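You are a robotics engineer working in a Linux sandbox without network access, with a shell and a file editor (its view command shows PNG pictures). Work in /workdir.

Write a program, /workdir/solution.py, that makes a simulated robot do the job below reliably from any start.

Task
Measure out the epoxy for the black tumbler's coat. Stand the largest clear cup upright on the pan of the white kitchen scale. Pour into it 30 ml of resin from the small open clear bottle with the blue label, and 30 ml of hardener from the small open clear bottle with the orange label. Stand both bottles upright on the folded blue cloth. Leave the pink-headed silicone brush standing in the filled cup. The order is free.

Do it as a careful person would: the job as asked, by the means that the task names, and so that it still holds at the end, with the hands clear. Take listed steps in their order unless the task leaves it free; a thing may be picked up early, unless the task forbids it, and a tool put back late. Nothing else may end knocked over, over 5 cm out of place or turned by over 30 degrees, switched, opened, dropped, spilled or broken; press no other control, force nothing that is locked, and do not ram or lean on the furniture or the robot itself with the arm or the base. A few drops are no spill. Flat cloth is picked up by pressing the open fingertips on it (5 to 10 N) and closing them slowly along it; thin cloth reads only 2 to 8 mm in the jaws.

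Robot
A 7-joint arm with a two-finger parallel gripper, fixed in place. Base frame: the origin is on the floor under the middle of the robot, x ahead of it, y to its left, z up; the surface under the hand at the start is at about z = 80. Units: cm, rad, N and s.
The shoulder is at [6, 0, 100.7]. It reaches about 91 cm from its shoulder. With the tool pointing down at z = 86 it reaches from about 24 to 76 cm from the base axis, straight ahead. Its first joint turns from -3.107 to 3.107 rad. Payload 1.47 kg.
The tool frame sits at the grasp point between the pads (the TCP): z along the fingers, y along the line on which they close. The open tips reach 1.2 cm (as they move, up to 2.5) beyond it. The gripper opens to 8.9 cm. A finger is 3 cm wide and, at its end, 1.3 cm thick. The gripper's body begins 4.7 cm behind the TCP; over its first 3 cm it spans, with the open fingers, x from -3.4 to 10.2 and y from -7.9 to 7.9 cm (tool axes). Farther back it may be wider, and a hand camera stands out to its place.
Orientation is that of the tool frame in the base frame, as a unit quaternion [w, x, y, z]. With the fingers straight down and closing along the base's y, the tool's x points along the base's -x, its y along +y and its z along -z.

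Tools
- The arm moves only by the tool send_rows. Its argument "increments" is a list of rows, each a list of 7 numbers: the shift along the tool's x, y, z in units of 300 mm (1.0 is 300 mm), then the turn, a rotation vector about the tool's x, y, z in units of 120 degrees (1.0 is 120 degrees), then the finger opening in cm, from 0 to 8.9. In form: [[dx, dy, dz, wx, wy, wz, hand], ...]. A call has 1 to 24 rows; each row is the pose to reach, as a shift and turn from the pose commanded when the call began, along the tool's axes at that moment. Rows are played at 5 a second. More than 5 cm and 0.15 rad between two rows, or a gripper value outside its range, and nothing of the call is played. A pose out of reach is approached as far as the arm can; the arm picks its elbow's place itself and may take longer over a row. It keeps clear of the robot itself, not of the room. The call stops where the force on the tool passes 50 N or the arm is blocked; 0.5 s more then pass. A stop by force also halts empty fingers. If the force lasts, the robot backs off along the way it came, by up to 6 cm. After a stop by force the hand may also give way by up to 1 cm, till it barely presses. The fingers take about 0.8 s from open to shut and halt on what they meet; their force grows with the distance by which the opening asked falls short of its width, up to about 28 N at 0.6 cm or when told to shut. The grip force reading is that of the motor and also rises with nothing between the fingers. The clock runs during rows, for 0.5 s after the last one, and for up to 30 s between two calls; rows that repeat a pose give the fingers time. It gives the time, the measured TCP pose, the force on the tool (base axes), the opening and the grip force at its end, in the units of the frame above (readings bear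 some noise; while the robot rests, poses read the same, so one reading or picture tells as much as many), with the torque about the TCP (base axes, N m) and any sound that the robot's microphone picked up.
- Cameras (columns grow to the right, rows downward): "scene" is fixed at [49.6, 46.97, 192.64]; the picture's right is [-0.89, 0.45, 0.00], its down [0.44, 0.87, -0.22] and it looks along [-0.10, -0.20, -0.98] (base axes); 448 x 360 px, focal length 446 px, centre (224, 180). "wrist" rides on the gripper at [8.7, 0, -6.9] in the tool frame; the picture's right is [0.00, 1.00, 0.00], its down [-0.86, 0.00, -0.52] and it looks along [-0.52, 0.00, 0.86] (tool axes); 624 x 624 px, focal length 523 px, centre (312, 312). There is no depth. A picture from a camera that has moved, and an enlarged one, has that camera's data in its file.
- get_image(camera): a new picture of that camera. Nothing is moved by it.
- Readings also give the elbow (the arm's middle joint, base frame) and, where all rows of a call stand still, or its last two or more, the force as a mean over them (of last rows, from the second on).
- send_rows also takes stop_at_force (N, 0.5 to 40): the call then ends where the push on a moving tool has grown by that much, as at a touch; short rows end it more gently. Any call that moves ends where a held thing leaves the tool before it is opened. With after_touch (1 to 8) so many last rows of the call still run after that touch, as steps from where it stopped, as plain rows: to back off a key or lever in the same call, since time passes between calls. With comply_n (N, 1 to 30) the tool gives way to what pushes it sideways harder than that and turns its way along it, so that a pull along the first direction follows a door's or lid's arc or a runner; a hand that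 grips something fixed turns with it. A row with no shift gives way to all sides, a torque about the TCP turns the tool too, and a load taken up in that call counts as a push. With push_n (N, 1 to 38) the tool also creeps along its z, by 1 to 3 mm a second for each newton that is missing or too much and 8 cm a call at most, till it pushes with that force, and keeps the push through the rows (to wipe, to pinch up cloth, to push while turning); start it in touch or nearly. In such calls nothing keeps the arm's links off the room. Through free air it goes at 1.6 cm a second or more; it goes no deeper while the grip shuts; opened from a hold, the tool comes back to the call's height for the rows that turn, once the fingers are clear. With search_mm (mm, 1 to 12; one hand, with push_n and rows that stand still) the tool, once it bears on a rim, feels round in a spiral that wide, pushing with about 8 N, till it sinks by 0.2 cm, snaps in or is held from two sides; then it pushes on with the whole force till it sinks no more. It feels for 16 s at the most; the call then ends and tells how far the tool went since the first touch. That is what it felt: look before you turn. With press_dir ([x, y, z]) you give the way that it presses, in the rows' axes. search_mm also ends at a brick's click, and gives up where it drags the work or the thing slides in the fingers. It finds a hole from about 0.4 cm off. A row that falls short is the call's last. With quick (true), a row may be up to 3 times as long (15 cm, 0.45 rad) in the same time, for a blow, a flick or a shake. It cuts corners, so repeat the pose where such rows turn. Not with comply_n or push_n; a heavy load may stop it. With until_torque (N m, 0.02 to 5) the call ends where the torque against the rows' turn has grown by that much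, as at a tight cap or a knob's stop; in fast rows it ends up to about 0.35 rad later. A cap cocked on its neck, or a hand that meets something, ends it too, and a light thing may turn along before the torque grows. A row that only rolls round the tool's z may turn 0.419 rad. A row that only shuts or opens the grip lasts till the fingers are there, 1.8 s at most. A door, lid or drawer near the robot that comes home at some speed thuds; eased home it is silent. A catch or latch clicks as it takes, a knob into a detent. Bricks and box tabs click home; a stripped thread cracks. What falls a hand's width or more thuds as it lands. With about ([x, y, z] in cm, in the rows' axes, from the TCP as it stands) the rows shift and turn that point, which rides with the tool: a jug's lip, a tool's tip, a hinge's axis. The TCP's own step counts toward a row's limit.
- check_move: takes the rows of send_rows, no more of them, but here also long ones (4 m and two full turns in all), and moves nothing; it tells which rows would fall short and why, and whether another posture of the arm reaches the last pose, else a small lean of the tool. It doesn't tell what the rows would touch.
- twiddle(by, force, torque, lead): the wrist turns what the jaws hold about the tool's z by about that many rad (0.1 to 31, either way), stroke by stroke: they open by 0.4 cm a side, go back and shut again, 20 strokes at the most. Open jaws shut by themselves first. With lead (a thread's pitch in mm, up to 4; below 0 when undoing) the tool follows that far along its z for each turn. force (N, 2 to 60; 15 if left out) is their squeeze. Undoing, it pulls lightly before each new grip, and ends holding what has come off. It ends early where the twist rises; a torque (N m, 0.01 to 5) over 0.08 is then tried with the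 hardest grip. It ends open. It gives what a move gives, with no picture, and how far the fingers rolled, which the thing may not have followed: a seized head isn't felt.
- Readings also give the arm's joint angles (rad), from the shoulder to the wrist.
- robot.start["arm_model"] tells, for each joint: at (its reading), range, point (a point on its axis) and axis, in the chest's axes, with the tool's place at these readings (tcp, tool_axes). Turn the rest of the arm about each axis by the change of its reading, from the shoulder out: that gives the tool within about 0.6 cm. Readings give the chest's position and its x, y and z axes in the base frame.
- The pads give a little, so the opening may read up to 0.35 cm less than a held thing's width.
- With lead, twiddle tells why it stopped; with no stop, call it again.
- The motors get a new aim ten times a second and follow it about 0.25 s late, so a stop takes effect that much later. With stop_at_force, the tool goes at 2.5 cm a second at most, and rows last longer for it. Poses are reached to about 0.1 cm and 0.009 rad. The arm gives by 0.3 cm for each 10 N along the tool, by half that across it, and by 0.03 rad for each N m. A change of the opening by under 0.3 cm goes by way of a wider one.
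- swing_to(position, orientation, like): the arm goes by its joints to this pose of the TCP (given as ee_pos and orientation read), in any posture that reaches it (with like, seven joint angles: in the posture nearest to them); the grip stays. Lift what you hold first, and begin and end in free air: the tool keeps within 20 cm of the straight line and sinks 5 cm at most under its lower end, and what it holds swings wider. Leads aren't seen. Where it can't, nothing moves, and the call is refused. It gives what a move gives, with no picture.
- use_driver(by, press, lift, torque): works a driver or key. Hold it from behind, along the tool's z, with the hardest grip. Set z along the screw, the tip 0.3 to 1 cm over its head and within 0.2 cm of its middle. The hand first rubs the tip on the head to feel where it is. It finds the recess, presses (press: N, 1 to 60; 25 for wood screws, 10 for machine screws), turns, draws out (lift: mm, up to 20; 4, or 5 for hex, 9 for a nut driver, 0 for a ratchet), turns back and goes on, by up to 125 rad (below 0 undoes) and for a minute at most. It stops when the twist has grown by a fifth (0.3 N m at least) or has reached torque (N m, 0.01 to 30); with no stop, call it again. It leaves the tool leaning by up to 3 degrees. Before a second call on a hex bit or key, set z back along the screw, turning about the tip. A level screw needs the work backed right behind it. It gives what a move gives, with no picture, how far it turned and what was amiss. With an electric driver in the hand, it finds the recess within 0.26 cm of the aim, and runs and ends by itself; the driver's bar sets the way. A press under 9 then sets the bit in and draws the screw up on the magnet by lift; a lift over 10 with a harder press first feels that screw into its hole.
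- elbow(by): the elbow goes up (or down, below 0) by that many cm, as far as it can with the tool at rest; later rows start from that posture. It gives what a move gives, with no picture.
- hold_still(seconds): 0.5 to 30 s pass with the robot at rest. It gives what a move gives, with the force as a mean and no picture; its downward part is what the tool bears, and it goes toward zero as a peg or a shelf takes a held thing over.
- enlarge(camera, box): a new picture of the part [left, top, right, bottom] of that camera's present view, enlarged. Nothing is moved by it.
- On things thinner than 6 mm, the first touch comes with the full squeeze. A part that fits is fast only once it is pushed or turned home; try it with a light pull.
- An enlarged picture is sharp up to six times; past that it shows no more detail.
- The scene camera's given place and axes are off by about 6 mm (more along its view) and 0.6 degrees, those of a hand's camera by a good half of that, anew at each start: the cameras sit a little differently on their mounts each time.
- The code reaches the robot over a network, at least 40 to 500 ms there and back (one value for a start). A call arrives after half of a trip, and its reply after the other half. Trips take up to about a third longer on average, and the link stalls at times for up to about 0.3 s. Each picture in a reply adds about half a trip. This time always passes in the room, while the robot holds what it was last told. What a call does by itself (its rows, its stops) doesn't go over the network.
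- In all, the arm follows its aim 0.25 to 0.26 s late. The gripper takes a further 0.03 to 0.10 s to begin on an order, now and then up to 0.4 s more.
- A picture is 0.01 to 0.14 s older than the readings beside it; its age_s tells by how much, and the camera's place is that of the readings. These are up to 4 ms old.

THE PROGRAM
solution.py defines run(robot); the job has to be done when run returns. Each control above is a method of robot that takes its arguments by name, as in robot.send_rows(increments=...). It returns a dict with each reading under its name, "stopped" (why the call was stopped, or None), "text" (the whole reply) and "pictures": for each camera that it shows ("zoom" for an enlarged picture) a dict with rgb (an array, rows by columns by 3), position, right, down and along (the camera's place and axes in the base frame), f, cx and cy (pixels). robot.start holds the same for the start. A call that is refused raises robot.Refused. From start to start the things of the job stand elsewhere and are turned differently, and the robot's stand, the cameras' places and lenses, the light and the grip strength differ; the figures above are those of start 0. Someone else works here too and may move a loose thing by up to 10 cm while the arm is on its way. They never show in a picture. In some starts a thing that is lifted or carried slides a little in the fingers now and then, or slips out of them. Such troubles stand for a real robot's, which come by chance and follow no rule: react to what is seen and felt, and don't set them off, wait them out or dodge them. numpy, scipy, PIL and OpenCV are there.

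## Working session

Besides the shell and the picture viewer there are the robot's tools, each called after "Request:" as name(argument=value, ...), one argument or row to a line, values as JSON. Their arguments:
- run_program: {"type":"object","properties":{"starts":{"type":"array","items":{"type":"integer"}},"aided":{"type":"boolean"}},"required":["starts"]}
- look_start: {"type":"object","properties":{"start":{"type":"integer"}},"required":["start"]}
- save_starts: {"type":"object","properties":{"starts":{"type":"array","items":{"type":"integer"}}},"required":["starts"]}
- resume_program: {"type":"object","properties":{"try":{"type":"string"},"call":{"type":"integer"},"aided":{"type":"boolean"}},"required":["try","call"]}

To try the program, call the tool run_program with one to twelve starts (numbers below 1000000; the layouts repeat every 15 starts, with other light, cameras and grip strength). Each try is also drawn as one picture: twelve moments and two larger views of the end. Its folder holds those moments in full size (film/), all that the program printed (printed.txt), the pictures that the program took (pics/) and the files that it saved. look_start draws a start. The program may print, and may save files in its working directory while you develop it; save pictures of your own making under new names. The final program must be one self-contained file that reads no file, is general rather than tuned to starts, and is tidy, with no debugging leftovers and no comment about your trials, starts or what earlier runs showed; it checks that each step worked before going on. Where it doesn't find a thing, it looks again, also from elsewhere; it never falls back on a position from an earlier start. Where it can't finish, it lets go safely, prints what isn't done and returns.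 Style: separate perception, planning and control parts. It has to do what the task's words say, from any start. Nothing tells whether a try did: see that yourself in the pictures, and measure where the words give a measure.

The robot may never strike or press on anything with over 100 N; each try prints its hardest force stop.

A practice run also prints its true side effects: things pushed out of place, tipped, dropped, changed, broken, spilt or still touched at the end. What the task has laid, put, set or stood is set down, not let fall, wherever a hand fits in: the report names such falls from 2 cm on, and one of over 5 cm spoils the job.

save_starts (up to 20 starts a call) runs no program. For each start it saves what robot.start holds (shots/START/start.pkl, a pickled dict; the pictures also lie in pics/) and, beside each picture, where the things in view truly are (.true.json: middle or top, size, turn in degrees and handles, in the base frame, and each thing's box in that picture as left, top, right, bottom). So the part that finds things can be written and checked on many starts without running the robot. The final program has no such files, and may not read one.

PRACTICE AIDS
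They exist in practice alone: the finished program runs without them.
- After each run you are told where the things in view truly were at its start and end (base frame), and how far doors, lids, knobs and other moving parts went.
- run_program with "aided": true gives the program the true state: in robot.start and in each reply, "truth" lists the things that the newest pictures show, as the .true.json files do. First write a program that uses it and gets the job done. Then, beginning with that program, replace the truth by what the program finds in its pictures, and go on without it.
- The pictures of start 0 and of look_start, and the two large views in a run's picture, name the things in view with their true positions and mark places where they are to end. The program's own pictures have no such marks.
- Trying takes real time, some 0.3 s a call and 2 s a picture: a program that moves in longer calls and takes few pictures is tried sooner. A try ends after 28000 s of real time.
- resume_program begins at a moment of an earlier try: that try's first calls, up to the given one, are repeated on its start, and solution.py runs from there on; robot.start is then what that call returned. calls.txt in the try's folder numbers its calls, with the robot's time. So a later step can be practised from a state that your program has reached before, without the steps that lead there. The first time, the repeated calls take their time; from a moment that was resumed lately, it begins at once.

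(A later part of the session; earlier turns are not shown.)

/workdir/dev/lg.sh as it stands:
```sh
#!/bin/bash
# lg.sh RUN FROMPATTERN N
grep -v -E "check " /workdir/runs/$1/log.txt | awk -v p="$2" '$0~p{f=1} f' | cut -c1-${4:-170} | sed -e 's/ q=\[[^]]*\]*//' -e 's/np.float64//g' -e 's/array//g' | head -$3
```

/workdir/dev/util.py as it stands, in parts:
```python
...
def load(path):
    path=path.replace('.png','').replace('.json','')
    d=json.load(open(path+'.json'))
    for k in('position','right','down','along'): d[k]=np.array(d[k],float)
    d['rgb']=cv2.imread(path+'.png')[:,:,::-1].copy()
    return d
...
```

Request:
run_program(
  starts=[74,75,76,77,78,79,80,81],
  aided=true,
)

```text
start 74: the program ran to its end; ended at 71 s after 45 calls; force stops 0; side effects: big cup is still touched; picture: runs/028_start74/film.png
truly, at the start (base frame, cm): large mixing cup middle [61.0, 25.2, 84.5], turned -171.0 degrees; kitchen scale pan top [39.5, 39.5, 81.8], turned -45.0 degrees; fast resin bottle middle [25.3, 46.8, 86.9], turned 177.0 degrees; folded cleaning cloth middle [11.5, 62.1, 81.0], turned -14.0 degrees; fast hardener bottle middle [49.9, 17.3, 86.9], turned -97.0 degrees; silicone brush middle [57.1, 6.2, 80.5], turned -45.0 degrees; big cup top [61.0, 25.2, 80.4], turned -171.0 degrees; kitchen scale tare button middle [36.0, 28.2, 81.9], slid to -0.0 (shut 0.0, open 0.2); kitchen scale middle [38.2, 38.2, 80.9], turned -45.0 degrees
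truly, at the end (base frame, cm): large mixing cup middle [62.8, 26.0, 85.3], turned 172.0 degrees; kitchen scale pan top [39.5, 39.5, 81.8], turned -45.0 degrees; fast resin bottle middle [25.3, 46.8, 86.9], turned 177.0 degrees; folded cleaning cloth middle [11.5, 62.1, 81.0], turned -14.0 degrees; fast hardener bottle middle [49.9, 17.3, 86.9], turned -97.0 degrees; silicone brush middle [57.1, 6.2, 80.5], turned -45.0 degrees; black tumbler middle [75.3, 44.9, 89.5], turned 135.0 degrees; turner arm middle [67.5, 52.7, 89.6], turned 135.0 degrees; parchment sheet middle [79.6, 42.7, 80.1]; kitchen scale middle [38.2, 38.2, 80.9], turned -45.0 degrees; ink bottle cap middle [93.3, 19.4, 87.3], turned -44.0 degrees; ink bottle cap middle [89.2, 11.3, 87.3], turned -26.0 degrees; red ink bottle middle [93.3, 19.4, 84.3], turned -44.0 degrees; cup turner middle [61.2, 58.9, 86.9], turned -45.0 degrees; ink bottle cap middle [97.2, 15.3, 87.3], turned -24.0 degrees; ink bottle cap middle [93.2, 7.3, 87.3], turned -25.0 degrees
truly, parts that move: kitchen scale tare button slides from 0 (shut) to 2 (open) mm: -0 at the start, -0 to -0 on the way, -0 at the end; turner switch turns from -12 (shut) to 12 (open) degrees: -12 at the start, -12 to -12 on the way, -12 at the end; drive socket turns from 0 (shut) to 360 (open) degrees: 0 at the start, 0 to 0 on the way, 0 at the end
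lay to -19 reach ok False
lay the arm fell short of its aim
Traceback (most recent call last):
  File "solution.py", line 1525, in run
    try: _run(_Robot(robot))
         ~~~~^^^^^^^^^^^^^^^
  File "solution.py", line 1549, in _run
    arm.grip(3.5); job.held=None; arm.move(shifted(arm.pose,3*(Rr@UP)+1*UP),step=1); arm.rise(); job.grasp=None
                                  ~~~~~~~~^^^^^^^^^^^^^^^^^^^^^^^^^^^^^^^^^^^^^^^^^
  File "solution.py", line 968, in move
    self.follow(waypoints, step)
    ~~~~~~~~~~~^^^^^^^^^^^^^^^^^
  File "solution.py", line 965, in follow
    raise Setback('the arm fell short of its aim')
<run_path>.Setback: the arm fell short of its aim

start 75: the program ran to its end; ended at 77 s after 45 calls; force stops 0; side effects: big cup is still touched; picture: runs/028_start75/film.png
truly, at the start (base frame, cm): large mixing cup middle [67.7, 19.2, 84.5], turned -126.0 degrees; kitchen scale pan top [50.1, 35.9, 81.8], turned -45.0 degrees; fast resin bottle middle [27.9, 40.7, 86.9], turned -146.0 degrees; folded cleaning cloth middle [21.0, 57.5, 81.0], turned -122.0 degrees; fast hardener bottle middle [64.3, 29.3, 86.9], turned -47.0 degrees; silicone brush middle [67.7, 2.7, 80.5], turned -45.0 degrees; big cup top [67.7, 19.2, 80.4], turned -126.0 degrees; kitchen scale tare button middle [46.6, 24.7, 81.9], slid to -0.0 (shut 0.0, open 0.2); kitchen scale middle [48.8, 34.6, 80.9], turned -45.0 degrees; mixing cup middle [45.6, 62.6, 83.3], turned -49.0 degrees
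truly, at the end (base frame, cm): large mixing cup middle [69.6, 18.5, 84.9], turned -99.0 degrees; kitchen scale pan top [50.1, 35.9, 81.8], turned -45.0 degrees; fast resin bottle middle [27.9, 40.7, 86.9], turned -146.0 degrees; folded cleaning cloth middle [21.0, 57.5, 81.0], turned -122.0 degrees; fast hardener bottle middle [64.3, 29.3, 86.9], turned -47.0 degrees; silicone brush middle [67.7, 2.7, 80.5], turned -45.0 degrees; ink bottle cap middle [96.3, 11.9, 87.3], turned -41.0 degrees; white ink bottle middle [96.3, 11.9, 84.3], turned -41.0 degrees; black tumbler middle [85.9, 41.3, 89.5], turned 135.0 degrees; turner arm middle [78.1, 49.1, 89.6], turned 135.0 degrees; ink bottle cap middle [99.8, 7.7, 87.3], turned -26.0 degrees; parchment sheet middle [90.2, 39.2, 80.1]; teal ink bottle middle [99.8, 7.7, 84.3], turned -26.0 degrees; kitchen scale middle [48.8, 34.6, 80.9], turned -45.0 degrees; ink bottle cap middle [103.9, 15.9, 87.3], turned -44.0 degrees; red ink bottle middle [103.9, 15.9, 84.3], turned -44.0 degrees
truly, parts that move: kitchen scale tare button slides from 0 (shut) to 2 (open) mm: -0 at the start, -0 to -0 on the way, -0 at the end; turner switch turns from -12 (shut) to 12 (open) degrees: -12 at the start, -12 to -12 on the way, -12 at the end; drive socket turns from 0 (shut) to 360 (open) degrees: 0 at the start, 0 to 0 on the way, 0 at the end
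lay to 12 reach ok False
lay the arm fell short of its aim
Traceback (most recent call last):
  File "solution.py", line 1525, in run
    try: _run(_Robot(robot))
         ~~~~^^^^^^^^^^^^^^^
  File "solution.py", line 1549, in _run
    arm.grip(3.5); job.held=None; arm.move(shifted(arm.pose,3*(Rr@UP)+1*UP),step=1); arm.rise(); job.grasp=None
                                  ~~~~~~~~^^^^^^^^^^^^^^^^^^^^^^^^^^^^^^^^^^^^^^^^^
  File "solution.py", line 968, in move
    self.follow(waypoints, step)
    ~~~~~~~~~~~^^^^^^^^^^^^^^^^^
  File "solution.py", line 965, in follow
    raise Setback('the arm fell short of its aim')
<run_path>.Setback: the arm fell short of its aim

start 76: the program ran to its end; ended at 136 s after 80 calls; force stops 0; side effects: none; picture: runs/028_start76/film.png
truly, at the start (base frame, cm): large mixing cup middle [70.4, 16.4, 84.5], turned -97.0 degrees; kitchen scale pan top [46.5, 32.4, 81.8], turned -45.0 degrees; fast resin bottle middle [28.5, 35.9, 86.9], turned -128.0 degrees; folded cleaning cloth middle [18.0, 56.1, 81.0], turned -158.0 degrees; fast hardener bottle middle [56.5, 12.2, 86.9], turned -133.0 degrees; silicone brush middle [64.1, -0.8, 80.5], turned -45.0 degrees; big cup top [70.4, 16.4, 80.4], turned -97.0 degrees; kitchen scale middle [45.3, 31.1, 80.9], turned -45.0 degrees; kitchen scale tare button middle [43.1, 21.1, 81.9], slid to -0.0 (shut 0.0, open 0.2); mixing cup middle [42.1, 59.0, 83.3], turned -49.0 degrees
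truly, at the end (base frame, cm): large mixing cup middle [49.0, 32.5, 86.3], turned -145.0 degrees; kitchen scale pan top [46.5, 32.4, 81.8], turned -45.0 degrees; fast resin bottle middle [28.5, 35.9, 86.9], turned -128.0 degrees; folded cleaning cloth middle [18.0, 56.1, 81.0], turned -158.0 degrees; fast hardener bottle middle [56.5, 12.2, 86.9], turned -133.0 degrees; silicone brush middle [64.1, -0.8, 80.5], turned -45.0 degrees; big cup top [49.0, 32.5, 82.2], turned -145.0 degrees; kitchen scale tare button middle [43.1, 21.1, 81.9], slid to -0.0 (shut 0.0, open 0.2); kitchen scale middle [45.3, 31.1, 80.9], turned -45.0 degrees; mixing cup middle [42.1, 59.0, 83.3], turned -49.0 degrees; turner switch middle [59.8, 60.4, 94.1], turned to -12.0 degrees (shut -12.0, open 12.0); drive socket middle [63.4, 56.8, 89.6], turned to 0.0 degrees (shut 0.0, open 360.0)
truly, parts that move: kitchen scale tare button slides from 0 (shut) to 2 (open) mm: -0 at the start, -0 to -0 on the way, -0 at the end; turner switch turns from -12 (shut) to 12 (open) degrees: -12 at the start, -12 to -12 on the way, -12 at the end; drive socket turns from 0 (shut) to 360 (open) degrees: 0 at the start, 0 to 0 on the way, 0 at the end
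lay to 117 reach ok True
laid [([71.6, 19.5, 84.5], -125.0, 0)]
result True [([49.0, 32.5, 86.3], -145.0, 0)]

start 77: the program ran to its end; ended at 348 s after 117 calls; force stops 0; side effects: none; picture: runs/028_start77/film.png
truly, at the start (base frame, cm): large mixing cup middle [59.6, 10.4, 84.5], turned -139.0 degrees; kitchen scale pan top [46.5, 32.4, 81.8], turned -45.0 degrees; fast resin bottle middle [36.5, 48.2, 86.9], turned 18.0 degrees; folded cleaning cloth middle [16.6, 55.1, 81.0], turned 65.0 degrees; fast hardener bottle middle [51.8, 16.2, 86.9], turned 154.0 degrees; silicone brush middle [64.1, -0.8, 80.5], turned -45.0 degrees; kitchen scale tare button middle [43.1, 21.2, 81.9], slid to -0.0 (shut 0.0, open 0.2)
truly, at the end (base frame, cm): large mixing cup middle [46.5, 32.3, 86.3], turned -143.0 degrees; kitchen scale pan top [46.5, 32.4, 81.8], turned -45.0 degrees; fast resin bottle middle [36.5, 48.2, 86.9], turned 18.0 degrees; folded cleaning cloth middle [16.6, 55.1, 81.0], turned 65.0 degrees; fast hardener bottle middle [51.8, 16.2, 86.9], turned 154.0 degrees; silicone brush middle [63.8, -0.9, 80.6], turned -45.0 degrees; big cup top [46.5, 32.3, 82.2], turned -143.0 degrees; kitchen scale tare button middle [43.1, 21.2, 81.9], slid to -0.0 (shut 0.0, open 0.2); kitchen scale middle [45.2, 31.1, 80.9], turned -45.0 degrees; mixing cup middle [42.0, 59.1, 83.3], turned -48.0 degrees; turner switch middle [59.8, 60.4, 94.1], turned to -12.0 degrees (shut -12.0, open 12.0); drive socket middle [63.4, 56.8, 89.6], turned to 0.0 degrees (shut 0.0, open 360.0)
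truly, parts that move: kitchen scale tare button slides from 0 (shut) to 2 (open) mm: -0 at the start, -0 to -0 on the way, -0 at the end; turner switch turns from -12 (shut) to 12 (open) degrees: -12 at the start, -12 to -12 on the way, -12 at the end; drive socket turns from 0 (shut) to 360 (open) degrees: 0 at the start, 0 to 0 on the way, 0 at the end
lay to -48 reach ok True
laid [([66.6, 6.1, 84.1], -136.0, 80)]
Setback: the cup is not where it was
result True [([46.5, 32.3, 86.3], -143.0, 0)]

start 78: the program ran to its end; ended at 74 s after 48 calls; force stops 0; side effects: big cup tipped; big cup is still touched; picture: runs/028_start78/film.png
truly, at the start (base frame, cm): large mixing cup middle [55.4, 24.0, 84.5], turned -67.0 degrees; kitchen scale pan top [46.5, 39.5, 81.8], turned -45.0 degrees; fast resin bottle middle [39.1, 52.4, 86.9], turned 12.0 degrees; folded cleaning cloth middle [18.9, 59.1, 81.0], turned -170.0 degrees; fast hardener bottle middle [60.3, 11.8, 86.9], turned 82.0 degrees; silicone brush middle [64.1, 6.2, 80.5], turned -45.0 degrees; big cup top [55.4, 24.0, 80.4], turned -67.0 degrees
truly, at the end (base frame, cm): large mixing cup middle [61.2, 22.5, 85.3], turned -84.0 degrees; kitchen scale pan top [46.5, 39.5, 81.8], turned -45.0 degrees; fast resin bottle middle [39.1, 52.4, 86.9], turned 12.0 degrees; folded cleaning cloth middle [18.9, 59.1, 81.0], turned -170.0 degrees; fast hardener bottle middle [60.3, 11.8, 86.9], turned 82.0 degrees; silicone brush middle [64.1, 6.2, 80.5], turned -45.0 degrees; big cup top [58.0, 23.5, 83.0], turned -84.0 degrees; kitchen scale tare button middle [43.1, 28.2, 81.9], slid to -0.0 (shut 0.0, open 0.2); kitchen scale middle [45.2, 38.2, 80.9], turned -45.0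 degrees; parchment sheet middle [86.7, 42.8, 80.1]
truly, parts that move: kitchen scale tare button slides from 0 (shut) to 2 (open) mm: -0 at the start, -0 to -0 on the way, -0 at the end
lay to -41 reach ok True
Traceback (most recent call last):
  File "solution.py", line 1525, in run
    try: _run(_Robot(robot))
         ~~~~^^^^^^^^^^^^^^^
  File "solution.py", line 1549, in _run
    arm.grip(3.5); job.held=None; arm.move(shifted(arm.pose,3*(Rr@UP)+1*UP),step=1); arm.rise(); job.grasp=None
                                  ~~~~~~~~^^^^^^^^^^^^^^^^^^^^^^^^^^^^^^^^^^^^^^^^^
  File "solution.py", line 968, in move
    self.follow(waypoints, step)
    ~~~~~~~~~~~^^^^^^^^^^^^^^^^^
  File "solution.py", line 965, in follow
    raise Setback('the arm fell short of its aim')
<run_path>.Setback: the arm fell short of its aim

start 79: the program ran to its end; ended at 129 s after 81 calls; force stops 0; side effects: none; picture: runs/028_start79/film.png
truly, at the start (base frame, cm): large mixing cup middle [80.3, 16.7, 84.5], turned 25.0 degrees; kitchen scale pan top [46.5, 39.5, 81.8], turned -45.0 degrees; fast resin bottle middle [30.5, 47.9, 86.9], turned 94.0 degrees; folded cleaning cloth middle [18.1, 61.5, 81.0], turned 142.0 degrees; fast hardener bottle middle [58.6, 25.8, 86.9], turned -71.0 degrees; silicone brush middle [64.1, 6.2, 80.5], turned -45.0 degrees; big cup top [80.3, 16.7, 80.4], turned 25.0 degrees
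truly, at the end (base frame, cm): large mixing cup middle [47.4, 39.7, 86.3], turned 61.0 degrees; kitchen scale pan top [46.5, 39.5, 81.8], turned -45.0 degrees; fast resin bottle middle [30.5, 47.9, 86.9], turned 94.0 degrees; folded cleaning cloth middle [18.1, 61.5, 81.0], turned 142.0 degrees; fast hardener bottle middle [58.7, 25.8, 86.9], turned -70.0 degrees; silicone brush middle [64.1, 6.2, 80.5], turned -45.0 degrees; big cup top [47.4, 39.7, 82.2], turned 61.0 degrees; kitchen scale tare button middle [43.1, 28.2, 81.9], slid to -0.0 (shut 0.0, open 0.2); kitchen scale middle [45.2, 38.2, 80.9], turned -45.0 degrees; mixing cup middle [42.0, 66.1, 83.3], turned -48.0 degrees
truly, parts that move: turner switch turns from -12 (shut) to 12 (open) degrees: -12 at the start, -12 to -12 on the way, -12 at the end; kitchen scale tare button slides from 0 (shut) to 2 (open) mm: -0 at the start, -0 to -0 on the way, -0 at the end; drive socket turns from 0 (shut) to 360 (open) degrees: 0 at the start, 0 to 0 on the way, 0 at the end
lay to 128 reach ok True
laid [([78.2, 18.8, 84.5], 40.0, 0)]
result True [([47.4, 39.7, 86.3], 61.0, 0)]

start 80: the program ran to its end; ended at 73 s after 47 calls; force stops 0; side effects: big cup tipped; big cup is still touched; picture: runs/028_start80/film.png
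truly, at the start (base frame, cm): large mixing cup middle [73.8, -5.3, 84.5], turned 6.0 degrees; kitchen scale pan top [43.0, 28.9, 81.8], turned -45.0 degrees; fast resin bottle middle [27.3, 39.3, 86.9], turned -116.0 degrees; folded cleaning cloth middle [14.0, 50.8, 81.0], turned 45.0 degrees; fast hardener bottle middle [55.2, 8.4, 86.9], turned 54.0 degrees; silicone brush middle [60.6, -4.4, 80.5], turned -45.0 degrees; kitchen scale tare button middle [39.5, 17.6, 81.9], slid to -0.0 (shut 0.0, open 0.2); kitchen scale middle [41.7, 27.6, 80.9], turned -45.0 degrees; turner switch middle [56.2, 56.8, 94.1], turned to -12.0 degrees (shut -12.0, open 12.0); drive socket middle [59.9, 53.3, 89.6], turned to 0.0 degrees (shut 0.0, open 360.0); mixing cup middle [38.5, 55.5, 83.3], turned -48.0 degrees; turner arm middle [71.0, 42.1, 89.6], turned 135.0 degrees
truly, at the end (base frame, cm): large mixing cup middle [76.6, -1.1, 85.5], turned -2.0 degrees; kitchen scale pan top [43.0, 28.9, 81.8], turned -45.0 degrees; fast resin bottle middle [27.3, 39.3, 86.9], turned -116.0 degrees; folded cleaning cloth middle [14.0, 50.8, 81.0], turned 45.0 degrees; fast hardener bottle middle [55.2, 8.4, 86.9], turned 54.0 degrees; silicone brush middle [60.6, -4.4, 80.5], turned -45.0 degrees; white ink bottle middle [89.2, 4.9, 84.3], turned -41.0 degrees; ink bottle cap middle [96.8, -3.3, 87.3], turned -25.0 degrees; blue ink bottle middle [96.8, -3.3, 84.3], turned -25.0 degrees; ink bottle cap middle [96.9, 8.8, 87.3], turned -44.0 degrees; red ink bottle middle [96.9, 8.8, 84.3], turned -44.0 degrees; ink bottle cap middle [100.7, 4.7, 87.3], turned -24.0 degrees; ink bottle cap middle [101.3, -7.4, 87.3], turned -44.0 degrees; orange ink bottle middle [100.7, 4.7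, 84.3], turned -24.0 degrees; purple ink bottle middle [101.3, -7.4, 84.3], turned -44.0 degrees; ink bottle cap middle [104.3, 1.2, 87.3], turned -46.0 degrees
truly, parts that move: kitchen scale tare button slides from 0 (shut) to 2 (open) mm: -0 at the start, -0 to -0 on the way, -0 at the end; turner switch turns from -12 (shut) to 12 (open) degrees: -12 at the start, -12 to -12 on the way, -12 at the end; drive socket turns from 0 (shut) to 360 (open) degrees: 0 at the start, 0 to 0 on the way, 0 at the end
lay to 63 reach ok False
lay the arm fell short of its aim
Traceback (most recent call last):
  File "solution.py", line 1525, in run
    try: _run(_Robot(robot))
         ~~~~^^^^^^^^^^^^^^^
  File "solution.py", line 1549, in _run
    arm.grip(3.5); job.held=None; arm.move(shifted(arm.pose,3*(Rr@UP)+1*UP),step=1); arm.rise(); job.grasp=None
                                  ~~~~~~~~^^^^^^^^^^^^^^^^^^^^^^^^^^^^^^^^^^^^^^^^^
  File "solution.py", line 968, in move
    self.follow(waypoints, step)
    ~~~~~~~~~~~^^^^^^^^^^^^^^^^^
  File "solution.py", line 965, in follow
    raise Setback('the arm fell short of its aim')
<run_path>.Setback: the arm fell short of its aim

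start 81: the program ran to its end; ended at 86 s after 45 calls; force stops 0; side effects: big cup tipped; big cup is still touched; picture: runs/028_start81/film.png
truly, at the start (base frame, cm): large mixing cup middle [60.3, 16.1, 84.5], turned -69.0 degrees; kitchen scale pan top [43.0, 28.9, 81.8], turned -45.0 degrees; fast resin bottle middle [22.0, 35.5, 86.9], turned 171.0 degrees; folded cleaning cloth middle [11.2, 50.0, 81.0], turned -42.0 degrees; fast hardener bottle middle [72.1, 7.2, 86.9], turned -75.0 degrees; silicone brush middle [60.6, -4.4, 80.5], turned -45.0 degrees; big cup top [60.3, 16.1, 80.4], turned -69.0 degrees; kitchen scale middle [41.7, 27.6, 80.9], turned -45.0 degrees; turner switch middle [56.2, 56.8, 94.1], turned to -12.0 degrees (shut -12.0, open 12.0); kitchen scale tare button middle [39.5, 17.6, 81.9], slid to -0.0 (shut 0.0, open 0.2); mixing cup middle [38.5, 55.5, 83.3], turned -48.0 degrees; drive socket middle [59.9, 53.3, 89.6], turned to 0.0 degrees (shut 0.0, open 360.0); mixing cup middle [33.2, 62.2, 83.3], turned -63.0 degrees
truly, at the end (base frame, cm): large mixing cup middle [63.8, 18.5, 85.6], turned -61.0 degrees; kitchen scale pan top [43.0, 28.9, 81.8], turned -45.0 degrees; fast resin bottle middle [22.0, 35.5, 86.9], turned 171.0 degrees; folded cleaning cloth middle [11.2, 50.0, 81.0], turned -42.0 degrees; fast hardener bottle middle [72.1, 7.2, 86.9], turned -75.0 degrees; silicone brush middle [60.6, -4.4, 80.5], turned -45.0 degrees; big cup top [61.5, 16.8, 82.6], turned -61.0 degrees; turner arm middle [71.0, 42.1, 89.6], turned 135.0 degrees; black tumbler middle [78.9, 34.3, 89.5], turned 135.0 degrees; parchment sheet middle [83.1, 32.1, 80.1]; kitchen scale middle [41.7, 27.6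, 80.9], turned -45.0 degrees; cup turner middle [64.7, 48.3, 86.9], turned -45.0 degrees; drive socket middle [59.9, 53.3, 89.6], turned to 0.0 degrees (shut 0.0, open 360.0); ink bottle cap middle [89.2, 4.9, 87.3], turned -41.0 degrees; white ink bottle middle [89.2, 4.9, 84.3], turned -41.0 degrees; turner switch middle [56.2, 56.8, 94.1], turned to -12.0 degrees (shut -12.0, open 12.0)
truly, parts that move: turner switch turns from -12 (shut) to 12 (open) degrees: -12 at the start, -12 to -12 on the way, -12 at the end; kitchen scale tare button slides from 0 (shut) to 2 (open) mm: -0 at the start, -0 to -0 on the way, -0 at the end; drive socket turns from 0 (shut) to 360 (open) degrees: 0 at the start, 0 to 0 on the way, 0 at the end
lay to 24 reach ok False
Traceback (most recent call last):
  File "solution.py", line 1525, in run
    try: _run(_Robot(robot))
         ~~~~^^^^^^^^^^^^^^^
  File "solution.py", line 1549, in _run
    arm.grip(3.5); job.held=None; arm.move(shifted(arm.pose,3*(Rr@UP)+1*UP),step=1); arm.rise(); job.grasp=None
                                  ~~~~~~~~^^^^^^^^^^^^^^^^^^^^^^^^^^^^^^^^^^^^^^^^^
  File "solution.py", line 968, in move
    self.follow(waypoints, step)
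    ~~~~~~~~~~~^^^^^^^^^^^^^^^^^
  File "solution.py", line 965, in follow
    raise Setback('the arm fell short of its aim')
<run_path>.Setback: the arm fell short of its aim
```

```bash
cd /workdir; dev/lg.sh 028_start76 "> take cup" 120 200
```

```text
> take cup
  #42 send_ n=2 t=69.4 p=[68.9, 20.12, 88.68] o=0.94 F=[-0.3, -0.4, 1.0]  
    TRUE large mixing cup [70.3 16.6 84.6] -> [66.9 20.5 85.3] -114.0 57
  #44 send_ n=11 t=72.8 p=[64.34, 25.43, 84.69] o=0.94 F=[1.1, 0.4, 1.5]  
    TRUE large mixing cup [66.9 20.5 85.3] -> [65.3 20.7 84.7] -135.0 70
  #45 send_ n=2 t=74.3 p=[64.33, 25.42, 84.58] o=3.51 F=[-0.6, 0.2, 0.0]  
    TRUE large mixing cup [65.3 20.7 84.7] -> [65.7 22.  85.3] -112.0 56
  #46 send_ n=4 t=75.8 p=[62.69, 27.17, 87.35] o=3.51 F=[0.2, 0.1, -0.3]  
    TRUE large mixing cup [65.7 22.  85.3] -> [71.6 19.5 84.5] -125.0 0
  #47 send_ n=6 t=77.8 p=[62.74, 27.14, 104.99] o=3.51 F=[-1.0, 0.4, 0.7]  
> make_safe
> cup_is_on_pan
  #48 swing_to REFUSED it found no way there; nothing moved
  #49 send_ n=10 t=80.7 p=[38.65, 25.04, 106.08] o=3.51 F=[0.5, -1.1, -0.9]  
  #50 elbow n=0 t=82.4 p=[38.73, 25.04, 106.04] o=3.51 F=[0.1, -0.9, 0.4]  
  #51 send_ n=2 t=84.1 p=[38.73, 25.03, 106.07] o=8.88 F=[-1.3, 0.2, 0.3]  
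  #52 image wrist
    saw scale [46.56 32.44 81.8 ] s=0.91 err=0.07 | resin [28.46 35.82 80.  ] s=0.52 err=0.08  11.1s
< cup_is_on_pan False
> move_cup
  #53 swing n=0 t=98.6 p=[64.56, 14.93, 106.05] o=8.88 F=[0.2, -0.9, 1.4]  
  #54 image wrist
    saw cup [71.53 19.5  80.  ] s=0.93 err=0.07 | hardener [56.47 12.2  80.  ] s=1.00 err=0.03 | brush [69.52  4.6  80.  ] s=0.14 err=0.10  1.5s
> choose cup
< choose (([72.16, 15.62, 88.6 ]), 3, 0.0)
  #56 send_ n=3 t=102.5 p=[72.09, 15.6, 105.04] o=4.01 F=[0.1, 0.1, 0.6]  
> drift cup
  #57 image wrist
    saw cup [71.58 19.49 80.  ] s=0.85 err=0.02 (of ('cup',)) 0.7s
< drift [ 0.06 -0.    0.  ]
  #58 send_ n=3 t=105.8 p=[72.52, 15.54, 95.72] o=4.01 F=[-0.2, -0.6, -0.3]  
  #59 send_ n=1 t=106.7 p=[72.17, 15.67, 95.47] o=4.01 F=[-0.3, -1.2, 0.9]  
> drift cup
  #60 image wrist
    saw cup [71.55 19.5  80.  ] s=0.81 err=0.05 (of ('cup',)) 0.4s
< drift [0.02 0.   0.  ]
  #61 send_ n=2 t=109.4 p=[72.01, 15.53, 92.75] o=4.01 F=[0.3, 0.6, 1.0]  
  #62 send_ n=1 t=110.5 p=[72.13, 15.55, 92.74] o=4.01 F=[-0.9, 0.1, 0.7]  
> drift cup
  #63 image wrist
    saw cup [71.5 19.5 80. ] s=0.82 err=0.10 (of ('cup',)) 0.3s
< drift [-0.02  0.    0.  ]
  #64 send_ n=3 t=112.5 p=[72.21, 15.68, 88.53] o=4.01 F=[0.1, 0.0, -0.1]  
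> take cup
  #65 send_ n=2 t=114.1 p=[72.18, 15.67, 88.49] o=0.98 F=[0.5, -0.7, -0.3]  
> lift
    TRUE large mixing cup [71.5 19.3 84.6] -> [71.6 19.4 86.6] -123.0 3
  #66 send_ n=2 t=116.0 p=[72.18, 15.72, 90.61] o=0.93 F=[0.6, -0.5, 0.5]  
    TRUE large mixing cup [71.6 19.4 86.6] -> [ 71.9  19.5 101. ] -123.0 8
  #67 send_ n=6 t=117.9 p=[72.18, 15.65, 105.03] o=0.81 F=[-0.2, -0.2, -0.4]  
    TRUE large mixing cup [ 71.9  19.5 101. ] -> [ 37.1  27.6 103.5] -105.0 5
  #68 send_ n=10 t=120.7 p=[38.96, 24.62, 108.05] o=0.62 F=[0.1, 0.2, -0.3]  
  #69 image wrist
    saw scale [46.58 32.42 81.8 ] s=0.92 err=0.09 (of ('scale',)) 0.4s
> choose cup
< choose (([48.63, 29.07, 90.4 ]), 4, (0.06))
    TRUE large mixing cup [ 37.1  27.6 103.4] -> [ 47.4  33.1 100.8] -104.0 18
  #71 send_ n=4 t=123.4 p=[48.58, 29.1, 104.72] o=0.62 F=[-0.1, 0.6, 0.8]  
> set_down
    TRUE large mixing cup [ 47.4  33.1 100.8] -> [47.4 33.2 89. ] -104.0 18
  #72 send_ n=5 t=125.2 p=[48.55, 29.15, 92.99] o=0.62 F=[0.2, 0.1, -0.1]  
    TRUE large mixing cup [47.4 33.2 89. ] -> [47.3 33.2 87.1] -104.0 18
  #73 send_ n=14 t=127.3 p=[48.47, 29.23, 91.1] o=0.62 F=[0.2, -0.3, 0.9] stopped in row 7: the force on the tool changed by as much as was asked; the com
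    TRUE large mixing cup [47.3 33.2 87.1] -> [49.2 32.4 86.5] -140.0 4
  #74 send_ n=2 t=128.8 p=[48.47, 29.22, 91.09] o=4.02 F=[0.0, -0.2, 0.9]  
  #75 send_ n=4 t=130.4 p=[48.52, 29.18, 98.13] o=4.02 F=[-0.8, -0.9, 0.1]  
  #76 send_ n=2 t=131.5 p=[48.67, 29.39, 104.95] o=4.02 F=[0.9, 0.1, -0.2]  
> make_safe
> cup_is_on_pan
  #77 swing_to REFUSED it found no way there; nothing moved
  #78 send_ n=4 t=133.3 p=[38.44, 24.91, 105.91] o=4.02 F=[-1.1, -0.3, 0.6]  
  #79 send_ n=2 t=135.2 p=[38.48, 24.93, 105.92] o=8.87 F=[0.3, 0.3, -0.1]  
  #80 image wrist
    saw cup [49.   32.45 81.8 ] s=0.92 err=0.05 | scale [46.55 32.41 81.8 ] s=0.91 err=0.06 | resin [28.45 35.81 80.  ] s=0.56 err=0.10  1.6s
< cup_is_on_pan True
```

```bash
cd /workdir; dev/lg.sh 028_start77 "> take cup" 160 220
```

```text
> take cup
  #43 send_ n=2 t=67.6 p=[61.17, 6.81, 88.67] o=0.93 F=[0.2, 0.1, 0.9]  
    TRUE large mixing cup [59.6 10.2 84.6] -> [63.7  7.2 85.4] -134.0 56
  #45 send_ n=11 t=70.8 p=[66.79, 2.57, 85.06] o=0.93 F=[0.2, -0.4, 0.2]  
    TRUE large mixing cup [63.7  7.2 85.4] -> [65.   7.2 84.9] -140.0 66
  #46 send_ n=2 t=72.2 p=[66.79, 2.57, 85.06] o=3.51 F=[-0.3, -0.6, 0.2]  
    TRUE large mixing cup [65.   7.2 84.9] -> [65.6  7.5 85.1] -143.0 61
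  #47 send_ n=4 t=73.6 p=[68.05, 1.53, 86.77] o=3.51 F=[-0.6, 0.2, 0.5]  
    TRUE large mixing cup [65.6  7.5 85.1] -> [66.6  6.1 84.1] -136.0 80
  #48 send_ n=9 t=76.8 p=[68.05, 1.71, 105.0] o=3.51 F=[0.2, 0.1, 0.8]  
> make_safe
> cup_is_on_pan
  #49 swing_to REFUSED it found no way there; nothing moved
  #50 send_ n=11 t=80.6 p=[38.71, 24.92, 106.15] o=3.51 F=[0.8, 1.2, 0.2]  
  #51 send_ n=2 t=82.2 p=[38.66, 24.83, 106.16] o=8.88 F=[0.5, -0.4, -0.3]  
  #52 image wrist
    saw hardener [51.75 16.31 80.  ] s=0.48 err=0.12 | scale [46.55 32.53 81.8 ] s=0.93 err=0.14  9.6s
< cup_is_on_pan False
> move_cup
  #53 swing n=0 t=94.8 p=[53.76, 9.4, 105.96] o=8.88 F=[0.3, 0.8, 0.1]  
  #54 elbow n=0 t=95.9 p=[53.7, 9.37, 106.02] o=8.88 F=[0.1, -0.5, 0.2]  
  #55 image wrist
    saw hardener [51.81 16.23 80.  ] s=1.00 err=0.03  8.7s
  #56 swing n=0 t=107.3 p=[53.81, 9.3, 117.94] o=8.88 F=[0.5, 0.1, 0.7]  
  #57 image wrist
    saw hardener [51.83 16.23 80.  ] s=1.00 err=0.04 | scale [46.37 32.57 81.8 ] s=0.55 err=0.21  10.7s
  #58 swing n=0 t=121.3 p=[55.82, 5.81, 107.99] o=8.88 F=[-0.7, 0.0, 0.2]  
  #59 elbow n=0 t=122.2 p=[55.81, 5.81, 107.98] o=8.88 F=[0.1, -0.4, 0.2]  
  #60 image wrist
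    saw hardener [51.81 16.24 80.  ] s=1.00 err=0.04  11.2s
  #61 swing n=0 t=137.0 p=[54.39, 13.33, 108.03] o=8.88 F=[0.2, 0.0, 0.8]  
  #62 elbow n=0 t=138.1 p=[54.39, 13.33, 108.03] o=8.88 F=[-0.6, -0.4, -0.3]  
  #63 image wrist
    saw hardener [51.81 16.22 80.  ] s=1.00 err=0.02  10.5s
> search
  #64 swing n=0 t=152.1 p=[10.52, 51.83, 118.03] o=8.88 F=[-0.5, 1.3, 0.3]  
  #65 image wrist
    saw cloth [16.48 55.17 82.  ] s=0.97 err=0.14  8.8s
  #66 swing n=0 t=163.5 p=[34.19, 43.72, 117.97] o=8.88 F=[0.3, 0.2, -0.7]  
  #67 image wrist
    saw cloth [17.49 54.71 82.  ] s=0.87 err=0.97 | resin [36.41 48.32 80.  ] s=1.00 err=0.15  11.7s
  #68 swing n=0 t=177.9 p=[51.39, 25.39, 118.02] o=8.88 F=[0.3, -0.6, -0.2]  
  #69 image wrist
    saw hardener [51.77 16.31 80.  ] s=1.00 err=0.11 | scale [46.54 32.53 81.8 ] s=0.94 err=0.13  10.6s
  #70 swing n=0 t=190.4 p=[57.9, 0.95, 118.01] o=8.88 F=[0.5, -0.3, 1.0]  
  #71 image wrist
    saw cup [66.81  6.18 80.  ] s=0.58 err=0.23  12.9s
  #72 swing n=0 t=205.8 p=[60.81, 5.54, 106.05] o=8.88 F=[-0.4, -0.4, 0.3]  
  #73 image wrist
    saw   11.8s
  #74 swing n=0 t=220.2 p=[60.82, 5.58, 118.03] o=8.88 F=[0.2, -0.1, -0.2]  
  #75 image wrist
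    saw hardener [51.8  16.24 80.  ] s=1.00 err=0.04 | cup [66.75  6.14 80.  ] s=0.64 err=0.15  12.5s
> choose cup
< choose (([67.87,  4.92, 84.51]), -43, 1.33)
  #81 send_ n=10 t=237.3 p=[68.36, 1.73, 104.95] o=8.88 F=[0.6, 0.4, -0.5]  
> drift cup
  #82 image wrist
    saw  (of ('cup',)) 11.1s
> doubt cup
> make_safe
> cup_is_on_pan
  #83 swing_to REFUSED it found no way there; nothing moved
  #84 send_ n=13 t=252.9 p=[38.34, 24.87, 106.12] o=8.88 F=[-0.1, 0.0, -0.1]  
  #85 image wrist
    saw scale [46.46 32.57 81.8 ] s=0.92 err=0.18  12.9s
< cup_is_on_pan False
> move_cup
  #86 swing n=0 t=268.0 p=[60.82, 5.5, 105.95] o=8.88 F=[-0.5, -0.5, 1.0]  
  #87 image wrist
    saw   11.9s
  #88 swing n=0 t=281.7 p=[60.78, 5.56, 118.02] o=8.88 F=[0.0, -0.6, 0.4]  
  #89 image wrist
    saw hardener [51.8  16.24 80.  ] s=1.00 err=0.04 | cup [66.74  6.11 80.  ] s=0.63 err=0.15  12.1s
> choose cup
< choose (([67.87,  4.9 , 84.51]), -43, 1.33)
  #95 send_ n=10 t=297.9 p=[68.3, 1.7, 104.97] o=8.88 F=[-0.5, -0.1, -1.0]  
> drift cup
  #96 image wrist
    saw  (of ('cup',)) 11.0s
> doubt cup
< drift [0. 0. 0.]
  #97 send_ n=5 t=311.5 p=[68.29, 1.68, 90.83] o=8.88 F=[-1.2, 0.5, -0.2]  
> drift cup
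  #98 image wrist
    saw  (of ('cup',)) 5.3s
> doubt cup
< drift [0. 0. 0.]
  #99 send_ n=2 t=318.2 p=[68.2, 2.96, 88.18] o=8.88 F=[-0.3, 0.1, 1.3]  
> drift cup
  #100 image wrist
    saw  (of ('cup',)) 3.3s
> doubt cup
< drift [0. 0. 0.]
  #101 send_ n=3 t=323.0 p=[67.9, 4.86, 84.51] o=8.88 F=[0.1, -0.9, 0.7]  
> take cup
  #102 send_ n=2 t=324.4 p=[67.87, 4.81, 84.68] o=7.74 F=[-0.8, 0.0, 2.8]  
> lift
    TRUE large mixing cup [66.3  6.2 84. ] -> [66.3  6.2 85.9] -135.0 81
  #103 send_ n=2 t=325.5 p=[67.87, 4.9, 86.55] o=7.74 F=[0.0, 0.1, -0.3]  
    TRUE large mixing cup [66.3  6.2 85.9] -> [ 66.3   6.2 104.5] -135.0 81
  #104 send_ n=8 t=327.7 p=[67.87, 4.85, 105.11] o=7.74 F=[0.2, -0.4, -0.2]  
    TRUE large mixing cup [ 66.3   6.2 104.5] -> [ 37.7  23.7 106.4] -87.0 53
  #105 send_ n=12 t=330.8 p=[38.82, 24.68, 107.9] o=7.74 F=[0.4, -0.5, -0.1]  
  #106 image wrist
    saw scale [46.43 32.59 81.8 ] s=0.93 err=0.20 (of ('scale',)) 0.5s
> choose cup
< choose (([45.83, 32.6 , 88.  ]), -40, 0.0)
    TRUE large mixing cup [ 37.6  23.7 106.4] -> [ 46.3  32.7 102.9] -140.0 5
  #108 send_ n=10 t=334.4 p=[45.87, 32.82, 105.02] o=7.74 F=[-0.8, -0.4, -0.1]  
> set_down
    TRUE large mixing cup [ 46.3  32.7 102.9] -> [46.1 32.5 88.5] -140.0 4
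  #109 send_ n=6 t=337.4 p=[45.61, 32.64, 90.61] o=7.74 F=[-0.2, 0.0, -0.6]  
  #110 send_ n=1 t=338.2 p=[45.89, 32.48, 90.51] o=7.74 F=[0.3, -0.1, -1.1]  
    TRUE large mixing cup [46.3 32.4 88.4] -> [46.4 32.3 86.5] -140.0 4
  #111 send_ n=14 t=340.1 p=[46.01, 32.45, 88.64] o=7.74 F=[0.7, -0.2, -0.5] stopped in row 6: the force on the tool changed by as much as was asked; the commanded pose now l
  #112 send_ n=2 t=341.3 p=[46.02, 32.46, 88.64] o=8.89 F=[-0.1, 1.1, 0.0]  
  #113 send_ n=4 t=342.8 p=[39.58, 32.66, 91.58] o=8.89 F=[-0.5, 0.8, 0.0]  
  #114 send_ n=4 t=345.0 p=[39.61, 32.66, 105.01] o=8.89 F=[-0.4, 0.7, -0.2]  
> make_safe
> cup_is_on_pan
  #115 swing_to REFUSED it found no way there; nothing moved
  #116 send_ n=8 t=347.5 p=[38.34, 25.08, 105.74] o=8.89 F=[-0.5, 0.0, -0.8]  
  #117 image wrist
    saw scale [46.44 32.6  81.8 ] s=0.92 err=0.20 | cup [46.48 32.38 81.8 ] s=0.81 err=0.08  2.1s
< cup_is_on_pan True
```

```bash
cd /workdir; python3 -c "
import json,glob
for f in glob.glob('shots/0/pics/*scene*.true.json'):
    t=json.load(open(f)); t=t.get('things',t) if isinstance(t,dict) else t
    for x in t:
        if 'scale' in x['name'] or 'cup' in x['name']: print(x)
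"; ls runs/028_start77/pics | head -80
```

```text
{'name': 'large mixing cup', 'centre': [67.7, 19.2, 84.5], 'size': [8.4, 8.2, 9.0], 'yaw': -126.0, 'tilt': 0, 'foot_top_z': [80.0, 89.0], 'box': [86, 190, 126, 226]}
{'name': 'kitchen scale pan', 'top': [50.1, 35.9, 81.8], 'size': [14.6, 14.0], 'yaw': -45.0}
{'name': 'big cup', 'top': [67.7, 19.2, 80.4], 'size': [4.7, 4.7], 'yaw': -126.0}
{'name': 'kitchen scale tare button', 'centre': [46.6, 24.7, 81.9], 'handles': [[46.6, 24.7, 82.1]], 'moves': 'slides', 'axis': [0.0, 0.0, -1.0], 'now': -0.0, 'shut_open': [0.0, 0.2], 'box': [192, 191, 199, 198]}
{'name': 'kitchen scale', 'centre': [48.8, 34.6, 80.9], 'size': [17.0, 22.0, 1.8], 'yaw': -45.0, 'tilt': 0, 'foot_top_z': [80.0, 81.8], 'box': [161, 185, 249, 285]}
000_scene.json
000_scene.png
000_wrist.json
000_wrist.png
002_wrist.json
002_wrist.png
005_wrist.json
005_wrist.png
007_wrist.json
007_wrist.png
010_wrist.json
010_wrist.png
014_wrist.json
014_wrist.png
019_wrist.json
019_wrist.png
022_wrist.json
022_wrist.png
026_wrist.json
026_wrist.png
029_wrist.json
029_wrist.png
033_wrist.json
033_wrist.png
037_wrist.json
037_wrist.png
041_wrist.json
041_wrist.png
044_wrist.json
044_wrist.png
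047_wrist.json
047_wrist.png
050_wrist.json
050_wrist.png
064_wrist.json
064_wrist.png
068_wrist.json
068_wrist.png
071_wrist.json
071_wrist.png
075_wrist.json
075_wrist.png
079_wrist.json
079_wrist.png
082_wrist.json
082_wrist.png
085_wrist.json
085_wrist.png
088_wrist.json
088_wrist.png
091_wrist.json
091_wrist.png
094_wrist.json
094_wrist.png
097_wrist.json
097_wrist.png
105_wrist.json
105_wrist.png
109_wrist.json
109_wrist.png
112_wrist.json
112_wrist.png
114_wrist.json
114_wrist.png
122_wrist.json
122_wrist.png
125_wrist.json
125_wrist.png
127_wrist.json
127_wrist.png
134_wrist.json
134_wrist.png
145_wrist.json
145_wrist.png
```

```bash
cd /workdir; mkdir -p dev/data/lying77; cp runs/028_start77/pics/0{68,71,75,79,82,85,88,91,94,97}_wrist.* runs/028_start77/pics/1{05,09,12,14,22,25,27}_wrist.* dev/data/lying77/; cat dev/util.py | head -40; python3 -c "
import cv2,numpy as np
n=['068','071','075','079','094','097','105','109','112','122','125','127']
im=[cv2.resize(cv2.imread(f'dev/data/lying77/{k}_wrist.png'),(400,400)) for k in n]
for i,k in zip(im,n): cv2.putText(i,k,(5,20),0,0.7,(0,0,255),2)
cv2.imwrite('view/l77.png',np.vstack([np.hstack(im[i:i+4]) for i in (0,4,8)]))"
```

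```text
import json, cv2, numpy as np, pickle, glob, os
def load(path):
    path=path.replace('.png','').replace('.json','')
    d=json.load(open(path+'.json'))
    for k in('position','right','down','along'): d[k]=np.array(d[k],float)
    d['rgb']=cv2.imread(path+'.png')[:,:,::-1].copy()
    return d
def save(name,rgb): cv2.imwrite('/workdir/view/'+name,np.ascontiguousarray(rgb[:,:,::-1]) if rgb.ndim==3 else rgb)
def tile(ims,n,size=None):
    if size: ims=[cv2.resize(i,size,interpolation=cv2.INTER_AREA) for i in ims]
    ims=list(ims)+[np.zeros_like(ims[0])]*(-len(ims)%n)
    return np.vstack([np.hstack(ims[i:i+n]) for i in range(0,len(ims),n)])
def proj(pic,P):
    d=np.asarray(P,float)-pic['position']; z=d@pic['along']
    return np.stack([pic['cx']+pic['f']*(d@pic['right'])/z,pic['cy']+pic['f']*(d@pic['down'])/z],-1)
def back(pic,u,v,z):
    d=pic['along']+pic['right']*(u-pic['cx'])/pic['f']+pic['down']*(v-pic['cy'])/pic['f']
    return pic['position']+d*(z-pic['position'][2])/d[2]
def rect(pic,o,ex,ey,w,h,res,interp=cv2.INTER_LINEAR):
    """plane patch centred at o, ex to the right, ey downwards"""
    W,H=int(round(w*res)),int(round(h*res))
    X,Y=np.meshgrid((np.arange(W)-(W-1)/2)/res,(np.arange(H)-(H-1)/2)/res)
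    uv=proj(pic,np.asarray(o)+X[...,None]*np.asarray(ex)+Y[...,None]*np.asarray(ey)).astype(np.float32)-0.5
    return cv2.remap(pic['rgb'],uv[...,0],uv[...,1],interp)
```

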